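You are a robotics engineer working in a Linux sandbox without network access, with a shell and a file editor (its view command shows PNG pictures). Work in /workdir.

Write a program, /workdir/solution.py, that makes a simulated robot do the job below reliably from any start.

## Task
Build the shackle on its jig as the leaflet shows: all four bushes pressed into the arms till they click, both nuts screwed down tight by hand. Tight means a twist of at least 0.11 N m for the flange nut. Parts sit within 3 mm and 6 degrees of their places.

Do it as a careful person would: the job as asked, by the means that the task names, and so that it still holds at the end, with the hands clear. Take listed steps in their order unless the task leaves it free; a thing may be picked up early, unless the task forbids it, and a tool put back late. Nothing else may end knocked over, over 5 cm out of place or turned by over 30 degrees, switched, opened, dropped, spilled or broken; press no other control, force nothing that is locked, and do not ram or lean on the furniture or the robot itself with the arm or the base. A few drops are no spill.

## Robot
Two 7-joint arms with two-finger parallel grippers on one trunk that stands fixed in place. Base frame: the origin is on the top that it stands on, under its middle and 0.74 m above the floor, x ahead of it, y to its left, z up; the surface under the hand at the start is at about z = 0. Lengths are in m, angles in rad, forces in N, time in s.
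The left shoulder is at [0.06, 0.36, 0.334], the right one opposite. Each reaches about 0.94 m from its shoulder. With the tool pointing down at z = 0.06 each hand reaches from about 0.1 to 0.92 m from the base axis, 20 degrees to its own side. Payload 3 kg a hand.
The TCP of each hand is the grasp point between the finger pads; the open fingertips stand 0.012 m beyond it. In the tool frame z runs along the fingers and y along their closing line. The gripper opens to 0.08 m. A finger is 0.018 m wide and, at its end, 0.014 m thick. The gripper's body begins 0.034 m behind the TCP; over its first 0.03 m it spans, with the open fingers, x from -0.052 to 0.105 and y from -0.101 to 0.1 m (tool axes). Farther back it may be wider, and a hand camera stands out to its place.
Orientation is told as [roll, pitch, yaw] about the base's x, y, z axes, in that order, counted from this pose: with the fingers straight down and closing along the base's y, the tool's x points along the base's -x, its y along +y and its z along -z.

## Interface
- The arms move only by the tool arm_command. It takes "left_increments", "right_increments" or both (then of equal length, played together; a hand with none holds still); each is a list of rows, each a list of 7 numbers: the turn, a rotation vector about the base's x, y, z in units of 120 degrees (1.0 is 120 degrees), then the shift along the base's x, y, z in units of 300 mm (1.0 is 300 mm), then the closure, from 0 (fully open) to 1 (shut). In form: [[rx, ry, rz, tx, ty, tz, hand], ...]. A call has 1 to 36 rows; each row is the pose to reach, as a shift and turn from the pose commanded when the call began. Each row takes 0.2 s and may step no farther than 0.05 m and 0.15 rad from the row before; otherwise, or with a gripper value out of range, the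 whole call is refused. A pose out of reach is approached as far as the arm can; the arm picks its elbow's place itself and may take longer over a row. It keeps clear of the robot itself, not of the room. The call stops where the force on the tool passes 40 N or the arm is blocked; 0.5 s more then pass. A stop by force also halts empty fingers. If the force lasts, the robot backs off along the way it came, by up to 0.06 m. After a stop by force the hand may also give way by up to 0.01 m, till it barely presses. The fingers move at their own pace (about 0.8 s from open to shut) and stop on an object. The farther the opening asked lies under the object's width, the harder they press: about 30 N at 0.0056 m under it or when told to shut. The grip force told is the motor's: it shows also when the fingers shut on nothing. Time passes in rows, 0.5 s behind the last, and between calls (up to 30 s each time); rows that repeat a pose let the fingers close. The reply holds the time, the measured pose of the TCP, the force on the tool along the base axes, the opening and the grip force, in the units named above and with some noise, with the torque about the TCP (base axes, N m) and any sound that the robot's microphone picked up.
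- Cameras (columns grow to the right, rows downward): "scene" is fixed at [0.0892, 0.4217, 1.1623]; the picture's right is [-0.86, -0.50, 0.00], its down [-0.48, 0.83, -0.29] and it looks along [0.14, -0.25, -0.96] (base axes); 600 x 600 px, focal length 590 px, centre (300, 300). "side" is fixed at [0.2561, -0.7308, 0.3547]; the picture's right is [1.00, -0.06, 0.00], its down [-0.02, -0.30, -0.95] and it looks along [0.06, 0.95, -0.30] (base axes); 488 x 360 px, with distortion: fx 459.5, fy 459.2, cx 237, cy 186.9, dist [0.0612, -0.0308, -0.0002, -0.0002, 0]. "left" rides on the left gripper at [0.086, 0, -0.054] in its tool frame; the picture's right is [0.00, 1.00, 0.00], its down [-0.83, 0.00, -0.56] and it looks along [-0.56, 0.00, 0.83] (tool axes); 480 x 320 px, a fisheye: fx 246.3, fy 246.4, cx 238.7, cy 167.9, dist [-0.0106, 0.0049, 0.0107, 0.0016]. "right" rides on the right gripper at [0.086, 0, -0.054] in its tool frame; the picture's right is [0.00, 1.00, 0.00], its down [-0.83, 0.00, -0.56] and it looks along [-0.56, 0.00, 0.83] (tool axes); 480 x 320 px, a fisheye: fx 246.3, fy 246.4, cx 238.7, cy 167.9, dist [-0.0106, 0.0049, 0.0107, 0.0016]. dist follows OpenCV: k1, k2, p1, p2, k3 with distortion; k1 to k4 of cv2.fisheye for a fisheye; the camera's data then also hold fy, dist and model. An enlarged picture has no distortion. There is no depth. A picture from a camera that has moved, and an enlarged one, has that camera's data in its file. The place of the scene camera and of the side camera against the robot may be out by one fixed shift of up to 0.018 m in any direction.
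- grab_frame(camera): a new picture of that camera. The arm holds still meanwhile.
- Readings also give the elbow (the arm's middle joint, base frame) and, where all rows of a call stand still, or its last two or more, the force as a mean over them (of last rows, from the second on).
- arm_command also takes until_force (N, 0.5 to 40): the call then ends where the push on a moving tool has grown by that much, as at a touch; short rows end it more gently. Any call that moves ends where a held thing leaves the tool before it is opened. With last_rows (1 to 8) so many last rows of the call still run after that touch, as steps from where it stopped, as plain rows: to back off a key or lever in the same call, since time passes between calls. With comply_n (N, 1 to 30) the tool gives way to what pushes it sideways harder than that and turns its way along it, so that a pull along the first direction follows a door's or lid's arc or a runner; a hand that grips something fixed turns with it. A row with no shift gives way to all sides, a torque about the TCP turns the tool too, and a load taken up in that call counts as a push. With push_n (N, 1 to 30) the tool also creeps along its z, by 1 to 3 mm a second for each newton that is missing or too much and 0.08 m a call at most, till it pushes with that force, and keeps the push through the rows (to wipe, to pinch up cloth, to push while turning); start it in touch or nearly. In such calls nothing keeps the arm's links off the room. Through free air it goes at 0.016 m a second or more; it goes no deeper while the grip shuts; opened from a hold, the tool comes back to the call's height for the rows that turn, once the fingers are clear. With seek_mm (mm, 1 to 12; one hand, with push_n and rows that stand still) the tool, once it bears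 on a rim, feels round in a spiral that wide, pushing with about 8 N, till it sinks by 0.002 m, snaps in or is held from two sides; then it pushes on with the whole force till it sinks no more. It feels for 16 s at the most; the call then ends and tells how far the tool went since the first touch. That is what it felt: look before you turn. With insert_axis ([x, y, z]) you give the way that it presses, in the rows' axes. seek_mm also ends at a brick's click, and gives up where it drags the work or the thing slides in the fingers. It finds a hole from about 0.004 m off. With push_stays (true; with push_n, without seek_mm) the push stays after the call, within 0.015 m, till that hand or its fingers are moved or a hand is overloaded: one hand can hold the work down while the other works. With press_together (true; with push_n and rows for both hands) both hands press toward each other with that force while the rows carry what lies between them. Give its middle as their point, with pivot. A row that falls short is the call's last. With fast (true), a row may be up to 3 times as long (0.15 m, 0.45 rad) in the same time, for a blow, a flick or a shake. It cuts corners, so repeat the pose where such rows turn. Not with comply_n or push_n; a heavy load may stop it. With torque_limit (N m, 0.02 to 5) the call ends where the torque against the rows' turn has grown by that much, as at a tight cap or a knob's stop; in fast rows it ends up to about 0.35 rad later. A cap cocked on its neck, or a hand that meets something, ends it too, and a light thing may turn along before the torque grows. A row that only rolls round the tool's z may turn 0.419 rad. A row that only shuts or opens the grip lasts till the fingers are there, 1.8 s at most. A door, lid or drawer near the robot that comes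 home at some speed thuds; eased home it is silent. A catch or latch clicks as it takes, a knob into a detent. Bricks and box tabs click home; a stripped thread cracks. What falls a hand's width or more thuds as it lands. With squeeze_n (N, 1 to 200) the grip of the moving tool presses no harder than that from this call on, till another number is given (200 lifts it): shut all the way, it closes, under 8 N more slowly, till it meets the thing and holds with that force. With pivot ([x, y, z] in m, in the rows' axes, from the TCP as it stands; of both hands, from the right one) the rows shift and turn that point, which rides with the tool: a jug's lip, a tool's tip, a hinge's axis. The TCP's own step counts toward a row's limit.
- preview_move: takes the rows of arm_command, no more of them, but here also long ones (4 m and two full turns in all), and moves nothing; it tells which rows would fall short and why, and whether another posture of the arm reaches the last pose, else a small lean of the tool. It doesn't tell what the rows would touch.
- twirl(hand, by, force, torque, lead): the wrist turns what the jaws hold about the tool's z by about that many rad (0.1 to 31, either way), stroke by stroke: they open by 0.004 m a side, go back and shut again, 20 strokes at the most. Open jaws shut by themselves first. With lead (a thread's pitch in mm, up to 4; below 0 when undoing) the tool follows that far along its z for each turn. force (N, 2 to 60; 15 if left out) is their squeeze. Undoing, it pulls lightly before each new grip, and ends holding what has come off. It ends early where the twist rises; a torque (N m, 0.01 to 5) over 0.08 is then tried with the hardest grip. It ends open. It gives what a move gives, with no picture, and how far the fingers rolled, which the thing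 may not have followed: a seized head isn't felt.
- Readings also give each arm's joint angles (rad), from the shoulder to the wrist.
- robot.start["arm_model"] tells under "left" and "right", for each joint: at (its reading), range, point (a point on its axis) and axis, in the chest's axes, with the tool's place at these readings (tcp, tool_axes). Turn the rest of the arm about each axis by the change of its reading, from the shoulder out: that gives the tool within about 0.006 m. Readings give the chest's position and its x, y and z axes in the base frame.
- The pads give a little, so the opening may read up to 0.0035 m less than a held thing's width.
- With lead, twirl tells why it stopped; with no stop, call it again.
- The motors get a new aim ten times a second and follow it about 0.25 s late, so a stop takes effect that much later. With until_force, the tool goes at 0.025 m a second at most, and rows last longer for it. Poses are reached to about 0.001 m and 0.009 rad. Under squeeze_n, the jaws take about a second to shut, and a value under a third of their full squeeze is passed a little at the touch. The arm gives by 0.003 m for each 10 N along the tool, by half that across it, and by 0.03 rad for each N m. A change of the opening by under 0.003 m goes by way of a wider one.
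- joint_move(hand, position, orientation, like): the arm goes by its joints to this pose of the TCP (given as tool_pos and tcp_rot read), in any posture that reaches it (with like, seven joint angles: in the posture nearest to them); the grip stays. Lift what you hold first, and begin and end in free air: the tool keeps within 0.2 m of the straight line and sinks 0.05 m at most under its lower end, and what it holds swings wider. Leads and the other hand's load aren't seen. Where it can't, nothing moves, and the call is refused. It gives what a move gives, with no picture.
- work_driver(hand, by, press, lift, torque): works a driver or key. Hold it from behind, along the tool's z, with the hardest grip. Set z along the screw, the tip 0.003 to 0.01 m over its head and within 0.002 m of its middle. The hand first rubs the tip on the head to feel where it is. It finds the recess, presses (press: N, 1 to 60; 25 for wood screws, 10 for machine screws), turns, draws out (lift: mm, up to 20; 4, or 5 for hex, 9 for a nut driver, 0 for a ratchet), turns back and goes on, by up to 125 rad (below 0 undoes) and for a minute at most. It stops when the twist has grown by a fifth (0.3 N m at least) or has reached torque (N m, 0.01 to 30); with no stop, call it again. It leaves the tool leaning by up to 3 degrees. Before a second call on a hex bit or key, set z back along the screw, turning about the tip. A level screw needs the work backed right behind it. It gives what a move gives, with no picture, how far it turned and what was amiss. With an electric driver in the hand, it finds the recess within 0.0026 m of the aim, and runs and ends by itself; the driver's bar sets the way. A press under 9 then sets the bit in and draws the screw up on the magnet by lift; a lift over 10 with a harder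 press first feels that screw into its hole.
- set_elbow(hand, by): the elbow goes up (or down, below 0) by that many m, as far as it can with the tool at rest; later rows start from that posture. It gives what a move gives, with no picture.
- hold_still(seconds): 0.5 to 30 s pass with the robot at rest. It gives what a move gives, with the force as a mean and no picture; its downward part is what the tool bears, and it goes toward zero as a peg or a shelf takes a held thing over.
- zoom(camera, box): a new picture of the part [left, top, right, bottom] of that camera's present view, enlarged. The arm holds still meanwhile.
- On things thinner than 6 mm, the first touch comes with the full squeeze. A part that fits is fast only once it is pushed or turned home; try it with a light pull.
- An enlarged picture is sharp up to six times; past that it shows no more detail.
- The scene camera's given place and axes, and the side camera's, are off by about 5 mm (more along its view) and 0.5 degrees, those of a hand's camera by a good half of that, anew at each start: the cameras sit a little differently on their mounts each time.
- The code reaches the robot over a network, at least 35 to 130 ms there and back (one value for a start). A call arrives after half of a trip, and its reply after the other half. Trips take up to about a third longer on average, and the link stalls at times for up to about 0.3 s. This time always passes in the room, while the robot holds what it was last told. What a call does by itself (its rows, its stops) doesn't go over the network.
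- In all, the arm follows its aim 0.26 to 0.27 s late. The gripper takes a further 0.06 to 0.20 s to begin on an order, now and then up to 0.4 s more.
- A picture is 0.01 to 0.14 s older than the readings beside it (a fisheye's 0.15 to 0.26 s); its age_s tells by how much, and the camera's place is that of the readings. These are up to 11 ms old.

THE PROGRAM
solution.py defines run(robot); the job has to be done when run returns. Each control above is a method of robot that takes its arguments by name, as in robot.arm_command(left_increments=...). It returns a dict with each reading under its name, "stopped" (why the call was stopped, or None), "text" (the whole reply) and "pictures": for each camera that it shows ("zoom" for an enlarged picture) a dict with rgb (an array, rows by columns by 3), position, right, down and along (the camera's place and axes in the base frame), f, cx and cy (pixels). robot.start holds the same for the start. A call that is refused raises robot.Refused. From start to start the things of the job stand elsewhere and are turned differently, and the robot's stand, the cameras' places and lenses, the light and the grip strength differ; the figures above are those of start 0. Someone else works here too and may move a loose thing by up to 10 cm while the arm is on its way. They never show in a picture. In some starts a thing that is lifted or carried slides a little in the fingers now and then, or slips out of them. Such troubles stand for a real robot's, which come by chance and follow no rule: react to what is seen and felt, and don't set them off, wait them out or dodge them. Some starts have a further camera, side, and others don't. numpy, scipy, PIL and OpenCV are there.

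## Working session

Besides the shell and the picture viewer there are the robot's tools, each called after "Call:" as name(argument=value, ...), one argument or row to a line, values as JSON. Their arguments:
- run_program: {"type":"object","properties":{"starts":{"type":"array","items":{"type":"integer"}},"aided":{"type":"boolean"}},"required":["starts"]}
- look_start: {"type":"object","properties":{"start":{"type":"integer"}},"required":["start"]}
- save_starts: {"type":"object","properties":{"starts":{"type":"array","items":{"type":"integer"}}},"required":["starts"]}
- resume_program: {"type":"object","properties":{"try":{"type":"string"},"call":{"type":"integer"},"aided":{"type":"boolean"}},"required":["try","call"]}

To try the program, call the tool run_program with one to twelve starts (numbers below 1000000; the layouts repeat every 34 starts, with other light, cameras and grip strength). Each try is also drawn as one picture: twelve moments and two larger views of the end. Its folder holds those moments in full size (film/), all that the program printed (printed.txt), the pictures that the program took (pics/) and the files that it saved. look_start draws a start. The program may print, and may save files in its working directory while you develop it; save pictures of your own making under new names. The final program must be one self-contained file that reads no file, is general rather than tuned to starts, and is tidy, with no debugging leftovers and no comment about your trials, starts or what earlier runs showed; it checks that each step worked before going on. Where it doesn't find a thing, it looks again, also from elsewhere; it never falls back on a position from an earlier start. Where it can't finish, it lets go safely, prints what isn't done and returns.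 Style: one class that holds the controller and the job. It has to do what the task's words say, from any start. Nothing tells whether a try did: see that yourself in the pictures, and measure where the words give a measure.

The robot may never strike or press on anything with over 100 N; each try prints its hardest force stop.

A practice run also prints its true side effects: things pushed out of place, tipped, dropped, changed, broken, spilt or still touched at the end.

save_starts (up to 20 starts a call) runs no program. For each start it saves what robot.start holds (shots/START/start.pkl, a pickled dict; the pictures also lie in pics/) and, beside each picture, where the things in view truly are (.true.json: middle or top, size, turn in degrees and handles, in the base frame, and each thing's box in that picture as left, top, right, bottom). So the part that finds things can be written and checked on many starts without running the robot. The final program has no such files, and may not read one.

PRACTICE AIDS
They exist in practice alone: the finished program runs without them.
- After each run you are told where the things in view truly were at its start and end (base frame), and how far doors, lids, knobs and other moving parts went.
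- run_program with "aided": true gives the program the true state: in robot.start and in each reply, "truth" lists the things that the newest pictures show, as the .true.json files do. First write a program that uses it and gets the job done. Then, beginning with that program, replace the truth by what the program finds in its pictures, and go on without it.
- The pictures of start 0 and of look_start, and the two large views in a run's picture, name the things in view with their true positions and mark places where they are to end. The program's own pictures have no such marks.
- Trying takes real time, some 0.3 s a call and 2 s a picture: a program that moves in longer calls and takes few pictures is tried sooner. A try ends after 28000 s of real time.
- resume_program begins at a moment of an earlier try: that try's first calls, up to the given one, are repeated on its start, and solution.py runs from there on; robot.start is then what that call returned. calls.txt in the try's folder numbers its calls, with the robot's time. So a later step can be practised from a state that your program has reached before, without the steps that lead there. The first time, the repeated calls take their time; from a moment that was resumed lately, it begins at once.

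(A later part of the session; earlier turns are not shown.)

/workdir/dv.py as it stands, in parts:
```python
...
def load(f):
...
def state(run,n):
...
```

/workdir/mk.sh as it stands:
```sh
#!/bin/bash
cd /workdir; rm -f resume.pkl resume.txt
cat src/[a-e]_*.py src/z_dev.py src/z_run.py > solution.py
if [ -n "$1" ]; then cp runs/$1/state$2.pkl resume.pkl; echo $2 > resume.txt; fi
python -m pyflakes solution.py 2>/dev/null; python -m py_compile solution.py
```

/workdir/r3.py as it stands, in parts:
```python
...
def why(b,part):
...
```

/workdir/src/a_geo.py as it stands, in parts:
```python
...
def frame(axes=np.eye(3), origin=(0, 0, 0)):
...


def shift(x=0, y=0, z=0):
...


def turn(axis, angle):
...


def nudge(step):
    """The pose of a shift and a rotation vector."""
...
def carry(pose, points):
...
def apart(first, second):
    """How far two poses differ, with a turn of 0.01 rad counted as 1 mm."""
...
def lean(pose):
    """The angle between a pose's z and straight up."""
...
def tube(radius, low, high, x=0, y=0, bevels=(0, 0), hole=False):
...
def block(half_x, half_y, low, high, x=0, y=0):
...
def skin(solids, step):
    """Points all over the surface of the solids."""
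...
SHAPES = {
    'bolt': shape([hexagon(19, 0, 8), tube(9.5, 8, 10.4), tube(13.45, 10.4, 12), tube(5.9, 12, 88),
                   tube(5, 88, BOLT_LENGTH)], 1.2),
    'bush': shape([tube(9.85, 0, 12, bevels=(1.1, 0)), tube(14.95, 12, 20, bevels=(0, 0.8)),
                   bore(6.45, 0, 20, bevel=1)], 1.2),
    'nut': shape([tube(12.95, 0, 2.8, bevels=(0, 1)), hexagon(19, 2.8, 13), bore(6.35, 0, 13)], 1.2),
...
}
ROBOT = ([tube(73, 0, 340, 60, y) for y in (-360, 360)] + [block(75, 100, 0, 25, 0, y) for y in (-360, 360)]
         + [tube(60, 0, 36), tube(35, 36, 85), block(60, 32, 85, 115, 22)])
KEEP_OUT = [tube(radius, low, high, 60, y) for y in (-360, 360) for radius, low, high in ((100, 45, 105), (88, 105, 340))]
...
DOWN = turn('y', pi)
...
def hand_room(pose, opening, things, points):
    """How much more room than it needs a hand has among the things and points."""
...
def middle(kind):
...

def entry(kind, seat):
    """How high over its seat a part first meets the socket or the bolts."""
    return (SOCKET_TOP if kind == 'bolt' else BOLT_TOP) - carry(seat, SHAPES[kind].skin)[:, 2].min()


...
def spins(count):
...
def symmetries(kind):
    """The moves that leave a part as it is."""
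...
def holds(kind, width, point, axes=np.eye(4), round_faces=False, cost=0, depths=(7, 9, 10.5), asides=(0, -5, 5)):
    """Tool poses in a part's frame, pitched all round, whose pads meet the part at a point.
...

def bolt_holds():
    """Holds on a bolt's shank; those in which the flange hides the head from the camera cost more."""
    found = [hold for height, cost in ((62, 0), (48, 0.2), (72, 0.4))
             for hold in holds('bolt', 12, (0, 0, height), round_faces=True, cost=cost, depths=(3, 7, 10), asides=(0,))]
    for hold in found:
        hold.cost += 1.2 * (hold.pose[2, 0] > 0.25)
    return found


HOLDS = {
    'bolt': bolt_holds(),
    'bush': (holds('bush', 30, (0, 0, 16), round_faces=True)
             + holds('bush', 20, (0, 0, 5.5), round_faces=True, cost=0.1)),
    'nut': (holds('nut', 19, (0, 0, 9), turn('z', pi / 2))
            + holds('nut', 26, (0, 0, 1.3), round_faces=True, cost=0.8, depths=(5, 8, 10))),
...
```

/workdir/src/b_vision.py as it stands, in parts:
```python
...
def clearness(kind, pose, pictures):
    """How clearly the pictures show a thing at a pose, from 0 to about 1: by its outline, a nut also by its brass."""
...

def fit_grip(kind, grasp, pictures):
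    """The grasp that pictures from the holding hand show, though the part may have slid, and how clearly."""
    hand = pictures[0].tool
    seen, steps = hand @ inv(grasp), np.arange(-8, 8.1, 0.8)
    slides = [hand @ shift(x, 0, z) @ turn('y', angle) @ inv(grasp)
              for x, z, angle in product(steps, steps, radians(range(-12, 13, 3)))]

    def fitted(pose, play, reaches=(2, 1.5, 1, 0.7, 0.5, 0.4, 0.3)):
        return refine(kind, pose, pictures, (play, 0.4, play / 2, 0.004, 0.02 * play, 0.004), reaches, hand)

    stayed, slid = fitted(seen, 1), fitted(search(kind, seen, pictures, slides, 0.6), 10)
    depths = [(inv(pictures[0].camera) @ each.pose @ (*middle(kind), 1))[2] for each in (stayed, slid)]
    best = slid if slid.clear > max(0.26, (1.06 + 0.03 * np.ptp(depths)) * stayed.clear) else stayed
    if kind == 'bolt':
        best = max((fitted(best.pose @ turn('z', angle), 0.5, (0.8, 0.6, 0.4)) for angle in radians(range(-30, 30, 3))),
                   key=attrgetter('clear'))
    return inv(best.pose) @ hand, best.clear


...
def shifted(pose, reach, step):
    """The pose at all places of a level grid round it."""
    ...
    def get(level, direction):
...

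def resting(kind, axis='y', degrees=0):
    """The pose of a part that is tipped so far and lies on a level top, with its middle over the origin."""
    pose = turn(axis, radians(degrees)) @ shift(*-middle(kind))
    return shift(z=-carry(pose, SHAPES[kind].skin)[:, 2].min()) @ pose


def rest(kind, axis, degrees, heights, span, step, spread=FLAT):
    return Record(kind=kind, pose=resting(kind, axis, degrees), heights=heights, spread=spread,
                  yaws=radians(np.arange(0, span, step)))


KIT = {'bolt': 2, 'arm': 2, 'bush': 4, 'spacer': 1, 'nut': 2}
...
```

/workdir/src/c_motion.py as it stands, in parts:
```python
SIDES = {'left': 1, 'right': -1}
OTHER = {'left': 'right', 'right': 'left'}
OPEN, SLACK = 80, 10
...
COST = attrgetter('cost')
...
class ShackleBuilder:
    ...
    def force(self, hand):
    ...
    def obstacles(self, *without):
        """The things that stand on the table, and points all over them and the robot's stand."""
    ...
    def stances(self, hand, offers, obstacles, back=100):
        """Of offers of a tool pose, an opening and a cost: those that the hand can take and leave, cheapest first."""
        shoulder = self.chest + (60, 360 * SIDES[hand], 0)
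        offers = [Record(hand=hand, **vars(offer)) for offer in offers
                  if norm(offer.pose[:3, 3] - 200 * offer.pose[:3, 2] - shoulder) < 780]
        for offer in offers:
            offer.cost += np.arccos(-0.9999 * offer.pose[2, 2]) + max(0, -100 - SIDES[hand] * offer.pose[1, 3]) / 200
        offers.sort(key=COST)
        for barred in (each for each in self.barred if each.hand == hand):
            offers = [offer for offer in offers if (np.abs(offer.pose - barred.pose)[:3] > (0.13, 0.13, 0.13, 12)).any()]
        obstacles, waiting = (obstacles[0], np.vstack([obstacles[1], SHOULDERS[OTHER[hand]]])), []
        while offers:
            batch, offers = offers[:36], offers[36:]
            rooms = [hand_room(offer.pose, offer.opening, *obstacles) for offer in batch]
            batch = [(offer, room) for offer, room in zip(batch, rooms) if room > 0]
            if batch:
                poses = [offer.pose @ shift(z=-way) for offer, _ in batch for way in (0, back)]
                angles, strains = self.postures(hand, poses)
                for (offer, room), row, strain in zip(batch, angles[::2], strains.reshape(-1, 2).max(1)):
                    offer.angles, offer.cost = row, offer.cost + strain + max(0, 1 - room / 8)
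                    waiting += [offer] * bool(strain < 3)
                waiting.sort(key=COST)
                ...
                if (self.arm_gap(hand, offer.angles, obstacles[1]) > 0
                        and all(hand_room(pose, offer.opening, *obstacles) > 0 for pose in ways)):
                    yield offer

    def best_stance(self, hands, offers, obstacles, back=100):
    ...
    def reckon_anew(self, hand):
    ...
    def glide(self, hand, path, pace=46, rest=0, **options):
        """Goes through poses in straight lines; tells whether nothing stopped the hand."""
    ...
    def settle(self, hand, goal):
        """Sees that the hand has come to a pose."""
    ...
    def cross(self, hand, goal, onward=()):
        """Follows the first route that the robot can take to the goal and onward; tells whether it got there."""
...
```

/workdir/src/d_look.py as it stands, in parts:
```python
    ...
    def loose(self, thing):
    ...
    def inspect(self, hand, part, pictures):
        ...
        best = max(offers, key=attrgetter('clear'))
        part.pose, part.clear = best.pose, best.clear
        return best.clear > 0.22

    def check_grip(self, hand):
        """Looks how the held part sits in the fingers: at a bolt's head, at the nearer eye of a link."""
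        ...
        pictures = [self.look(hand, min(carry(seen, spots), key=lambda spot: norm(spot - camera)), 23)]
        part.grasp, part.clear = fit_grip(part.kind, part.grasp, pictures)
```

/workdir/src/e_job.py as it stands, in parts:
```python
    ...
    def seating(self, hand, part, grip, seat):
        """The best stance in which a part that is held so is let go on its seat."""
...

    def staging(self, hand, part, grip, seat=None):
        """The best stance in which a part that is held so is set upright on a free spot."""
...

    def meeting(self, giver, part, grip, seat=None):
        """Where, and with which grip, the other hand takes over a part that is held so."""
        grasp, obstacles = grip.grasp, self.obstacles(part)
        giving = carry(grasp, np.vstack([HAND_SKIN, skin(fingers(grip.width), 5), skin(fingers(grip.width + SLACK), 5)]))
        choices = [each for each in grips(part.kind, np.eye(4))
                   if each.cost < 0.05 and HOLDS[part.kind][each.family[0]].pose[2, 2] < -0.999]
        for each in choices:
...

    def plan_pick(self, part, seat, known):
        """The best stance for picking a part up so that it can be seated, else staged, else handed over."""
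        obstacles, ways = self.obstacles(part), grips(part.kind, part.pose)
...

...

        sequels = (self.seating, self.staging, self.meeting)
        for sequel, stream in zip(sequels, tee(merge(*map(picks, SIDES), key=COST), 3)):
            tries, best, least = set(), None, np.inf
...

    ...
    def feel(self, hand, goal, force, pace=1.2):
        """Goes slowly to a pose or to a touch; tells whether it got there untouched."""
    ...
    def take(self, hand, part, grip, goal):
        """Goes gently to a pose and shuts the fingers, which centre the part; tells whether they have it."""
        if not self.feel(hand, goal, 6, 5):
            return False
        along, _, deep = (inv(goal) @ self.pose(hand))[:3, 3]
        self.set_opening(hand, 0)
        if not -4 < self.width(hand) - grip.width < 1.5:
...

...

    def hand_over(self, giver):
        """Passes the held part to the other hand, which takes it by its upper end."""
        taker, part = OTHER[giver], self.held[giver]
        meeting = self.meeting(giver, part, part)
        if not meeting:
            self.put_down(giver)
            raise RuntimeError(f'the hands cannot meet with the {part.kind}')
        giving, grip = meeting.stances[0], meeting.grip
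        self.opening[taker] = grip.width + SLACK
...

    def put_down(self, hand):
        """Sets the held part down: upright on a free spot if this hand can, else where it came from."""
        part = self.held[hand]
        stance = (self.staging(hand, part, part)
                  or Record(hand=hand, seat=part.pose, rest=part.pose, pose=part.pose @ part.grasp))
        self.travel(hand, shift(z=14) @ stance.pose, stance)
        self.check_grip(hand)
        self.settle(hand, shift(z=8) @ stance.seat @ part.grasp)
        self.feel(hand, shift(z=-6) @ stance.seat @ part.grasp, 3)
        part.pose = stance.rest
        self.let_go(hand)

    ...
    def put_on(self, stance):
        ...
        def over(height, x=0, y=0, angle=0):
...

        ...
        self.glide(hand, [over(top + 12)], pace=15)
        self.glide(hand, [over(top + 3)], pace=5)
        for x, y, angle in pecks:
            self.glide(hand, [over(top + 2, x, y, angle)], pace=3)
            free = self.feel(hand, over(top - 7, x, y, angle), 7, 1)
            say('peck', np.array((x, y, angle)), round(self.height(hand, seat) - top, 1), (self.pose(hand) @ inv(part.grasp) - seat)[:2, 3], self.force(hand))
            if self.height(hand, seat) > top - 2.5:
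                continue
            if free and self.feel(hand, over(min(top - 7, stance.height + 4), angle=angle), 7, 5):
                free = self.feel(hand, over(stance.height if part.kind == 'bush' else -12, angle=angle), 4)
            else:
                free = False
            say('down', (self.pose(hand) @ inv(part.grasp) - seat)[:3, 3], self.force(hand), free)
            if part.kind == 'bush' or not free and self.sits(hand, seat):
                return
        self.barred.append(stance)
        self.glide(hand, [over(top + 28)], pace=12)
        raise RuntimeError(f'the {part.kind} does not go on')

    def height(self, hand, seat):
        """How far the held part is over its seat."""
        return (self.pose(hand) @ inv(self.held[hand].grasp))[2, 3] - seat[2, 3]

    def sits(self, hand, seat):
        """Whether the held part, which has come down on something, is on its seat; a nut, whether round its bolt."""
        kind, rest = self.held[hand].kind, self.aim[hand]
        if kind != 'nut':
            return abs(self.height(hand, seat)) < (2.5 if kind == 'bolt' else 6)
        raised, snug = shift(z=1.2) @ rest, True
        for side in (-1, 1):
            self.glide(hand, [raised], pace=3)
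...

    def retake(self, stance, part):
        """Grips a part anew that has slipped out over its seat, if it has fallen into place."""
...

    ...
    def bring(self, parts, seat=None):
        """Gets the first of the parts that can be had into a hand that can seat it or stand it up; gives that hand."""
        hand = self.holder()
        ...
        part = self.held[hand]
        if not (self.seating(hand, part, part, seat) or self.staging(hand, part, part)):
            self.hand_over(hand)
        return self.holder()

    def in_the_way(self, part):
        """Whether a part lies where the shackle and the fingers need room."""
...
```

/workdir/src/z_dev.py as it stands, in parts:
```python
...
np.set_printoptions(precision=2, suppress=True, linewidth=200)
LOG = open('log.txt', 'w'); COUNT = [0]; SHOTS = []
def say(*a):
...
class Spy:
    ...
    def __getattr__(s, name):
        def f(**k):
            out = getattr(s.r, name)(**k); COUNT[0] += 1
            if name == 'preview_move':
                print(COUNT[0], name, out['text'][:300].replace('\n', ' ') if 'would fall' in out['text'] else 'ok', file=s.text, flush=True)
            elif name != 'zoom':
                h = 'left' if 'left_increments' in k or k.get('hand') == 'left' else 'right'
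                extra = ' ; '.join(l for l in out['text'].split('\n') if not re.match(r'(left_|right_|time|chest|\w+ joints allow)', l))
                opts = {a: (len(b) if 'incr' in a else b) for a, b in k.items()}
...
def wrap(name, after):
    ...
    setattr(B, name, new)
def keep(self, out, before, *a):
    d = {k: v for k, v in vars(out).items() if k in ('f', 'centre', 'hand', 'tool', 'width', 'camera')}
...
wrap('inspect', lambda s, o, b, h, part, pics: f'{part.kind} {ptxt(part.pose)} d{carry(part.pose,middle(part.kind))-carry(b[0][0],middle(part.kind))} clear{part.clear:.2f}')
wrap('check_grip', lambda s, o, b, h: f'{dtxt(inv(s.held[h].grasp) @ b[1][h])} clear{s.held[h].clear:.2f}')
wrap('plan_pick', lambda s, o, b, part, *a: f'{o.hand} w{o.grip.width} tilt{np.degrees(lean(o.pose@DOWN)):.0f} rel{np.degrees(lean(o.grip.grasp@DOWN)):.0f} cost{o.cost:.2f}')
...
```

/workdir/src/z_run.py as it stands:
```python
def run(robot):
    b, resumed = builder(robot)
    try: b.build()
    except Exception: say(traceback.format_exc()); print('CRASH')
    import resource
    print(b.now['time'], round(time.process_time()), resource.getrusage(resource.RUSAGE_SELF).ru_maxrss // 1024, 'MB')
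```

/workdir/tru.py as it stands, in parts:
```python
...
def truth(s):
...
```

View /workdir/v/a.png

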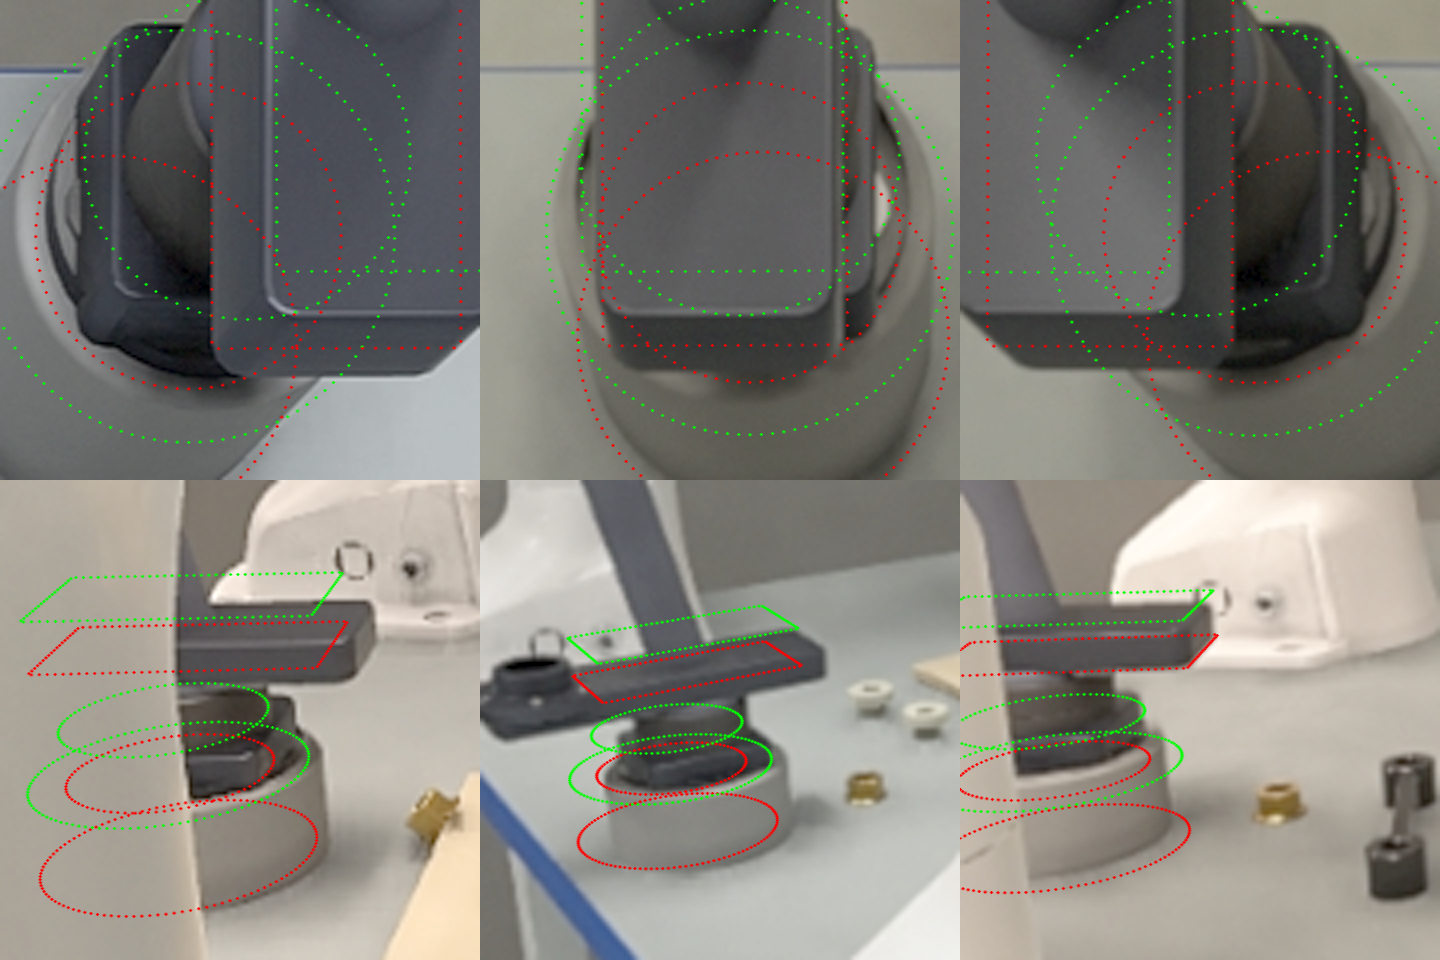

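```bash
cd /workdir && python - <<'EOF'
a=open('src/a_geo.py').read()
a=a.replace("+ [tube(60, 0, 36), tube(35, 36, 85), block(60, 32, 85, 115, 22)])","+ [tube(52, 0, 40), tube(46, 40, 60), tube(32, 60, 86), block(58, 26, 86, 109, 18), tube(28, 109, 300, -10)])")
a=a.replace('''ROBOT = ([tube(73''','''SHAPES['leaflet'].skin = skin([block(222, 155, -70, 8, y=150)], 15)
ROBOT = ([tube(73''')
a=a.replace("holds('nut', 19, (0, 0, 9), turn('z', pi / 2))","holds('nut', 19, (0, 0, 10), turn('z', pi / 2))")
a=a.replace("for height, cost in ((62, 0), (48, 0.2), (72, 0.4))","for height, cost in ((62, 0), (48, 0.2), (72, 0.4), (32, 0.8))")
a=a.replace('''    for hold in found:
        hold.cost += 1.2 * (hold.pose[2, 0] > 0.25)
''','''    for hold in found:
        hold.cost += 1.2 * hides_head(hold.pose)
''').replace('''def bolt_holds():
    """Holds on a bolt's shank; those in which the flange hides the head from the camera cost more."""''','''def hides_head(grasp):
    """Whether the flange of a bolt that is held so hides its head from the hand's camera."""
    return grasp[2, 0] > 0.25


def bolt_holds():
    """Holds on a bolt's shank, at several heights."""''')
open('src/a_geo.py','w').write(a)

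b=open('src/b_vision.py').read()
b=b.replace('''def fit_grip(kind, grasp, pictures):
    """The grasp that pictures from the holding hand show, though the part may have slid, and how clearly."""''','''def fit_grip(kind, grasp, pictures, with_flats):
    """The grasp that pictures from the holding hand show, though the part may have slid, and how clearly.

    With flats, a bolt's head is looked at too, for how it is turned.
    """''').replace("    if kind == 'bolt':\n        best = max((fitted","    if with_flats and kind == 'bolt' and not hides_head(grasp):\n        best = max((fitted")
open('src/b_vision.py','w').write(b)

d=open('src/d_look.py').read()
d=d.replace('''        part.pose, part.clear = best.pose, best.clear
        return best.clear > 0.22
''','''        part.pose, part.clear = best.pose, clearness(part.kind, best.pose, pictures[-1:])
        return part.clear > 0.22
''').replace("def check_grip(self, hand):","def check_grip(self, hand, with_flats=False):").replace("fit_grip(part.kind, part.grasp, pictures)","fit_grip(part.kind, part.grasp, pictures, with_flats)")
open('src/d_look.py','w').write(d)

s=open('src/e_job.py').read()
i,j=s.index("    def staging("),s.index("    def meeting(")
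s=s[:i]+'''    def free_spots(self, hand, part):
        """Some places for a part, each with its cost: roomy, off the jig and in easy reach of both hands."""
        points = self.obstacles(part)[1]
        spots = np.array(list(product(range(200, 510, 30), range(-480, 490, 30))))
        room, elbow_room = (cKDTree(points[points[:, 2] > height, :2]).query(spots)[0] for height in (-9, 70))
        room -= np.abs(SHAPES[part.kind].skin - middle(part.kind)).max()
        own, other = (norm(spots - (60, 360 * SIDES[each]), axis=1) for each in (hand, OTHER[hand]))
        costs = (np.maximum(0, 50 - room) / 30 + 100 * (room < 10) + np.maximum(0, 130 - elbow_room) / 50
                 + np.maximum(0, 330 - np.minimum(own, other)) / 50 + np.maximum(0, own - 600) / 50
                 + np.maximum(0, other - 600) / 200 + np.maximum(0, 170 - norm(spots - self.jig[:2, 3], axis=1)) / 20)
        found = []
        while len(found) < 6 and costs.min() < 100:
            found.append((costs.min(), shift(*spots[costs.argmin()])))
            costs[norm(spots - spots[costs.argmin()], axis=1) < 70] = 100
        return found

    def placing(self, hand, part, grip, rest, ways):
        """The best stance in which a part that is held so is let go on a free spot, in one of the ways, to rest so."""
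        offers = [Record(seat=spot @ spin @ way, rest=spot @ spin @ rest, pose=spot @ spin @ way @ grip.grasp,
                         opening=grip.width + SLACK, cost=cost + 1.5 * i)
                  for (cost, spot), spin, (i, way) in product(self.free_spots(hand, part), spins(8), enumerate(ways))]
        return self.best_stance([hand], offers, self.obstacles(part), 50)

    def staging(self, hand, part, grip, seat=None):
        """The best stance in which a part that is held so is stood upright; a small one may tip there by itself."""
        ways = [side for side in symmetries(part.kind) if (side @ grip.grasp)[2, 2] < -0.5][:1]
        if not ways:
            return None
        if part.kind in ('bush', 'nut'):
            axis = np.cross(grip.grasp[:3, 2], (0, 0, -1)) / max(0.7, norm(grip.grasp[:2, 2]))
            ways.append(grounded(part.kind, nudge(np.r_[0, 0, 0, 0.3 * axis])))
        return self.placing(hand, part, grip, ways[0], ways)

    def shifting(self, hand, part, grip, seat=None):
        """The best stance in which a part that is held so is laid down elsewhere just as it lay."""
        rest = grounded(part.kind, part.pose)
        return self.placing(hand, part, grip, rest, [rest])

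'''+s[j:]
s=s.replace('''        """Where, and with which grip, the other hand takes over a part that is held so."""
        grasp, obstacles''','''        """Where, and with which grip, the other hand takes over a part that is held so and is to be seated."""
        if seat is None:
            return None
        grasp, obstacles''')
s=s.replace("if each.cost < 0.05 and HOLDS","if each.cost < (0.45 if part.kind == 'bolt' else 0.05) and HOLDS")
s=s.replace('''"""The best stance for picking a part up so that it can be seated, else staged, else handed over."""''','''"""The best stance for picking a part up so that it can be seated, else staged, handed over or shifted."""''')
s=s.replace("sequels = (self.seating, self.staging, self.meeting)","sequels = (self.seating, self.staging, self.meeting, self.shifting)").replace("key=COST), 3)):","key=COST), len(sequels))):")
s=s.replace('''        if not self.feel(hand, goal, 6, 5):
            return False
        along, _, deep = (inv(goal) @ self.pose(hand))[:3, 3]
''','''        for left in (2, 1, 0):
            free = self.feel(hand, goal, 6, 5)
            along, _, deep = miss = (inv(goal) @ self.pose(hand))[:3, 3]
            if free and (norm(miss) < 1.3 or not left):
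                break
            if norm(miss) > 6 or not left:
                return False
            self.glide(hand, [goal @ shift(z=-8)], pace=8)
            self.reckon_anew(hand)
''')
s=s.replace('''    def hand_over(self, giver):
        """Passes the held part to the other hand, which takes it by its upper end."""
        taker, part = OTHER[giver], self.held[giver]
        meeting = self.meeting(giver, part, part)
        if not meeting:
            self.put_down(giver)
            raise RuntimeError(f'the hands cannot meet with the {part.kind}')
''','''    def hand_over(self, giver, meeting):
        """Passes the held part to the other hand, which takes it by its upper end."""
        taker, part = OTHER[giver], self.held[giver]
''')
s=s.replace('''        """Sets the held part down: upright on a free spot if this hand can, else where it came from."""
        part = self.held[hand]
        stance = (self.staging(hand, part, part)
''','''        """Sets the held part down: upright on a free spot if this hand can, else as it lay, there or where it was."""
        part = self.held[hand]
        stance = (self.staging(hand, part, part) or self.shifting(hand, part, part)
''')
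s=s.replace('''        self.settle(hand, shift(z=8) @ stance.seat @ part.grasp)
        self.feel(hand, shift(z=-6) @ stance.seat @ part.grasp, 3)
''','''        if self.feel(hand, shift(z=8) @ stance.seat @ part.grasp, 4, 4):
            self.feel(hand, shift(z=-6) @ stance.seat @ part.grasp, 3)
''')
s=s.replace('''            self.check_grip(hand)
            if apart(stance.pose, shift(z=stance.height)''','''            self.check_grip(hand, True)
            if apart(stance.pose, shift(z=stance.height)''')
i,j=s.index("        self.glide(hand, [over(top + 3)], pace=5)"),s.index("    def retake(")
s=s[:i]+'''        self.glide(hand, [over(top + 3)], pace=5)
        entered = top - 2.5
        if part.kind == 'nut':
            self.glide(hand, [over(top + 3, 4)], pace=3)
            self.feel(hand, over(top - 4, 4), 4, 1)
            entered = self.height(hand, seat) - 1.4
            say('rim', entered + 1.4 - top)
            self.glide(hand, [over(top + 2, 4)], pace=3)
        for x, y, angle in pecks:
            self.glide(hand, [over(top + 2, x, y, angle)], pace=3)
            free = self.feel(hand, over(top - 7, x, y, angle), 7, 1)
            say('peck', np.array((x, y, angle)), round(self.height(hand, seat) - top, 1), (self.pose(hand) @ inv(part.grasp) - seat)[:2, 3], self.force(hand))
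            if self.height(hand, seat) > entered:
                continue
            free = (free and self.feel(hand, over(min(top - 7, stance.height + 4), angle=angle), 7, 5)
                    and self.feel(hand, over(stance.height if part.kind == 'bush' else -12, angle=angle), 4))
            say('down', (self.pose(hand) @ inv(part.grasp) - seat)[:3, 3], self.force(hand), free)
            low, high = {'bolt': (-2.5, 2.5), 'nut': (5, top)}.get(part.kind, (-6, 6))
            if part.kind == 'bush' or not free and low < self.height(hand, seat) < high:
                return
        self.barred.append(stance)
        self.glide(hand, [over(top + 28)], pace=12)
        raise RuntimeError(f'the {part.kind} does not go on')

    def height(self, hand, seat):
        """How far the held part is over its seat."""
        return (self.pose(hand) @ inv(self.held[hand].grasp))[2, 3] - seat[2, 3]

'''+s[j:]
s=s.replace('''        """Gets the first of the parts that can be had into a hand that can seat it or stand it up; gives that hand."""''','''        """Gets the first of the parts that can be had into the hand that can best go on with it; gives that hand."""''')
s=s.replace('''        if not (self.seating(hand, part, part, seat) or self.staging(hand, part, part)):
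            self.hand_over(hand)
''','''        if not (self.seating(hand, part, part, seat) or self.staging(hand, part, part)):
            meeting = self.meeting(hand, part, part, seat)
            if meeting:
                self.hand_over(hand, meeting)
''')
open('src/e_job.py','w').write(s)

b=open('src/b_vision.py').read()
b=b.replace('''def resting(kind, axis='y', degrees=0):
    """The pose of a part that is tipped so far and lies on a level top, with its middle over the origin."""
    pose = turn(axis, radians(degrees)) @ shift(*-middle(kind))
    return shift(z=-carry(pose, SHAPES[kind].skin)[:, 2].min()) @ pose


''','').replace("pose=resting(kind, axis, degrees)","pose=grounded(kind, turn(axis, radians(degrees)))")
open('src/b_vision.py','w').write(b)
a=open('src/a_geo.py').read()
a=a.replace('''def entry(kind, seat):''','''def grounded(kind, pose):
    """The pose of a part that is turned so and lies on a level top, with its middle over the origin."""
    pose = frame(pose[:3, :3]) @ shift(*-middle(kind))
    return shift(z=-carry(pose, SHAPES[kind].skin)[:, 2].min()) @ pose


def entry(kind, seat):''')
open('src/a_geo.py','w').write(a)
z=open('src/z_dev.py').read()
z=z.replace("wrap('check_grip', lambda s, o, b, h:","wrap('check_grip', lambda s, o, b, h, *a:")
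z=z.replace("def keep(","for _n in ('seating','staging','meeting','shifting'):\n    pass\ndef keep(") if 0 else z
open('src/z_dev.py','w').write(z)
EOF
./mk.sh; grep -n "resting" src/*.py t6.py
cat > q1.py <<'EOF'
from dv import *
def seat_of(b,k): return b.jig@shift(55 if k in('bolt','bush','nut') else 0,0,dict(bolt=12,arm=24,bush=26,spacer=46,nut=90)[k])
def show(b,p,a=''):
    seat=seat_of(b,p.kind); t0=time.time(); o=b.plan_pick(p,seat,{})
    if not o: print(a,p.kind,p.pose[:3,3],'FAIL',round(time.time()-t0,1)); return
    A=(o.hand,p,o.grip); st=b.seating(*A,seat); m='D%.1f'%st.cost if st else 'S' if b.staging(*A) else 'H' if b.meeting(*A,seat) else 'M'
    print(a,p.kind,p.pose[:3,3],round(np.degrees(lean(p.pose))),o.hand,'tilt',round(np.degrees(lean(o.pose@DOWN))),'rel',round(np.degrees(lean(o.grip.grasp@DOWN))),'w',o.grip.width,round(o.cost,1),m,round(time.time()-t0,1),'s',flush=True)
    return o
if __name__=='__main__':
  for a in sys.argv[1:]:
    run,n,k=a.split(':'); b=state(run,n); b.held={h:None for h in SIDES}
    for p in b.things:
        if p.kind==k and b.loose(p): show(b,p,a)
EOF
python q1.py 029_start8:259:bolt 029_start20:455:spacer
cat > q5.py <<'EOF'
from q1 import *
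def from_truth(s,jig):
    b=state('029_start8',96); b.jig=shift(*jig)@turn('z',pi/2); b.things=[Record(kind='jig',pose=b.jig)]
    for t in truth(s):
        c=1000*np.array(t['centre']); a=radians(t.get('turn',t.get('yaw_deg',t.get('turn_deg',0))))
        k={'shackle arm':'arm','shackle bolt':'bolt','twin spacer':'spacer','flanged bush':'bush','flange nut':'nut','bolt kit board':'bolt board','spacer kit board':'spacer board'}.get(t['name'])
        if k in KIT: b.things.append(Record(kind=k,pose=shift(*c)@turn('z',a)@shift(*-middle(k))))
        elif k: b.things.append(Record(kind=k,pose=shift(*c[:2])@turn('z',a+pi/2)))
    return b
print(truth(22)[0])
for s in (22,30,0):
    b=from_truth(s,(300,0)); b.things=[t for t in b.things if t.kind in('jig','nut') or 'board' in t.kind]
    for p in b.things:
        if p.kind=='nut' and p.pose[0,3]<120:
            if s==0: p.pose=pickle.load(open('runs/011_start34/things.pkl','rb')); p.pose=[t for t in p.pose if t.kind=='nut' and t.pose[0,3]<120][0].pose
            show(b,p,s)
EOF
python q5.py
```

```text
src/b_vision.py:306:    """The edges that a thing resting so shows from above, in the axes of its support."""
029_start8:259:bolt bolt [160.72 125.36  15.6 ] 95 right tilt 5 rel 90 w 12 1.8 H 6.5 s
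029_start20:455:spacer spacer [470.76 450.35  -0.36] 0 left tilt 0 rel 0 w 8.1 1.0 D1.0 0.3 s
{'name': 'shackle arm', 'centre': [0.416, 0.09, 0.027], 'size': [0.146, 0.034, 0.014], 'yaw': -84.0, 'tilt': 0, 'foot_top_z': [0.02, 0.034], 'box': [236, 168, 246, 177]}
22 nut [100.    1.    0.5] 0 right tilt 50 rel 50 w 19 3.2 S 13.0 s
30 nut [96.  21.   0.5] 0 left tilt 50 rel 50 w 19 3.4 S 9.8 s
0 nut [96.91  8.71  9.5 ] FAIL 3.4
```

```bash
cd /workdir && sed -i "s/a=radians(t.get('turn',t.get('yaw_deg',t.get('turn_deg',0))))/a=radians(t['yaw'])/; s/^print(truth(22)\[0\])/if __name__!='__main__': raise SystemExit/" q5.py && cat > q6.py <<'EOF'
from q1 import *
from r3 import why
b=state('029_start20',455); p=[t for t in b.things if t.kind=='spacer'][0]; o=show(b,p); seat=seat_of(b,'spacer')
st=b.seating(o.hand,p,o.grip,seat); print(o.grip.grasp[:3,3],hand_room(st.pose,st.opening,*b.obstacles(p)))
for dz in (-1,-.5,.5,1):
  for dx in (-1,1):
    g=Record(grasp=o.grip.grasp@shift(dx,0,dz),width=8.1); st=b.seating(o.hand,p,g,seat); print(dx,dz,st and (round(st.cost,2),hand_room(st.pose,st.opening,*b.obstacles(p)).round(1)))
b=state('029_start8',96); b.things=pickle.load(open('runs/011_start34/things.pkl','rb')); b.jig=b.things[0].pose
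for t in b.things: print(t.kind,t.pose[:3,3],end='; ')
p=[t for t in b.things if t.kind=='nut' and t.pose[0,3]<120][0]; print(p.pose)
b.things=b.things[:4]+[p]; why(b,p); show(b,p)
EOF
python q6.py
```

```text
 spacer [470.76 450.35  -0.36] 0 left tilt 0 rel 0 w 8.1 1.0 D1.0 0.3 s
[ 9.  0. 16.] 0.40000153
-1 -1 (np.float64(0.89), np.float32(1.4))
1 -1 (np.float64(0.88), np.float32(1.4))
-1 -0.5 (np.float64(0.95), np.float32(0.9))
1 -0.5 (np.float64(0.94), np.float32(0.9))
-1 0.5 None
1 0.5 None
-1 1 None
1 1 None
jig [300.   199.76  -0.  ]; leaflet [552.2  280.42   0.  ]; bolt board [331.3  458.88  -0.  ]; spacer board [211.95 -62.31  -0.  ]; arm [402.85 456.74  20.  ]; arm [283.49 -64.53  20.  ]; spacer [243.11  66.76   0.37]; bush [287.18 410.27  12.  ]; bolt [255.44 611.43   0.  ]; nut [289.27 195.94  12.  ]; bush [ 263.17 -234.31    0.  ]; bush [187.36 478.36   0.  ]; bolt [317.23 355.42  12.  ]; bush [ 122.4  -169.86   12.  ]; nut [96.91  8.71  9.5 ]; [[-0.62 -0.03 -0.79 96.91]
 [ 0.02 -1.    0.02  8.71]
 [-0.79 -0.    0.62  9.5 ]
 [ 0.    0.    0.    1.  ]]
left 3958 room ok 0 
right 3958 room ok 0 
 nut [96.91  8.71  9.5 ] FAIL 4.5
```

```bash
cd /workdir && python - <<'EOF'
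c=open('src/c_motion.py').read()
c=c.replace('''        """Of offers of a tool pose, an opening and a cost: those that the hand can take and leave, cheapest first."""
''','''        """Of offers of a tool pose, an opening and a cost: those that the hand can take and leave, cheapest first.

        A hand that holds a part may come a little nearer to things, as no grip is just as it was planned.
        """
        least = -1.5 * bool(self.held[hand])
''').replace("for offer, room in zip(batch, rooms) if room > 0]","for offer, room in zip(batch, rooms) if room > least]").replace("hand_room(pose, offer.opening, *obstacles) > 0 for pose in ways","hand_room(pose, offer.opening, *obstacles) > least for pose in ways")
open('src/c_motion.py','w').write(c)
z=open('src/z_dev.py').read()
z=z.replace("out = getattr(s.r, name)(**k); COUNT[0] += 1\n","out = getattr(s.r, name)(**k); COUNT[0] += 1\n            if name == 'arm_command' and out['time'] > CAP: raise KeyError('time cap')\n").replace("LOG = open(","CAP = 2000\nLOG = open(")
z=z.replace("r'(left_|right_|time|chest|","r'(left_|right_|time|chest|head pan|stops so far|")
open('src/z_dev.py','w').write(z)
EOF
./mk.sh; free -m
```

```text
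               total        used        free      shared  buff/cache   available
Mem:            3987         374        3237          13         607        3612
Swap:              0           0           0
```

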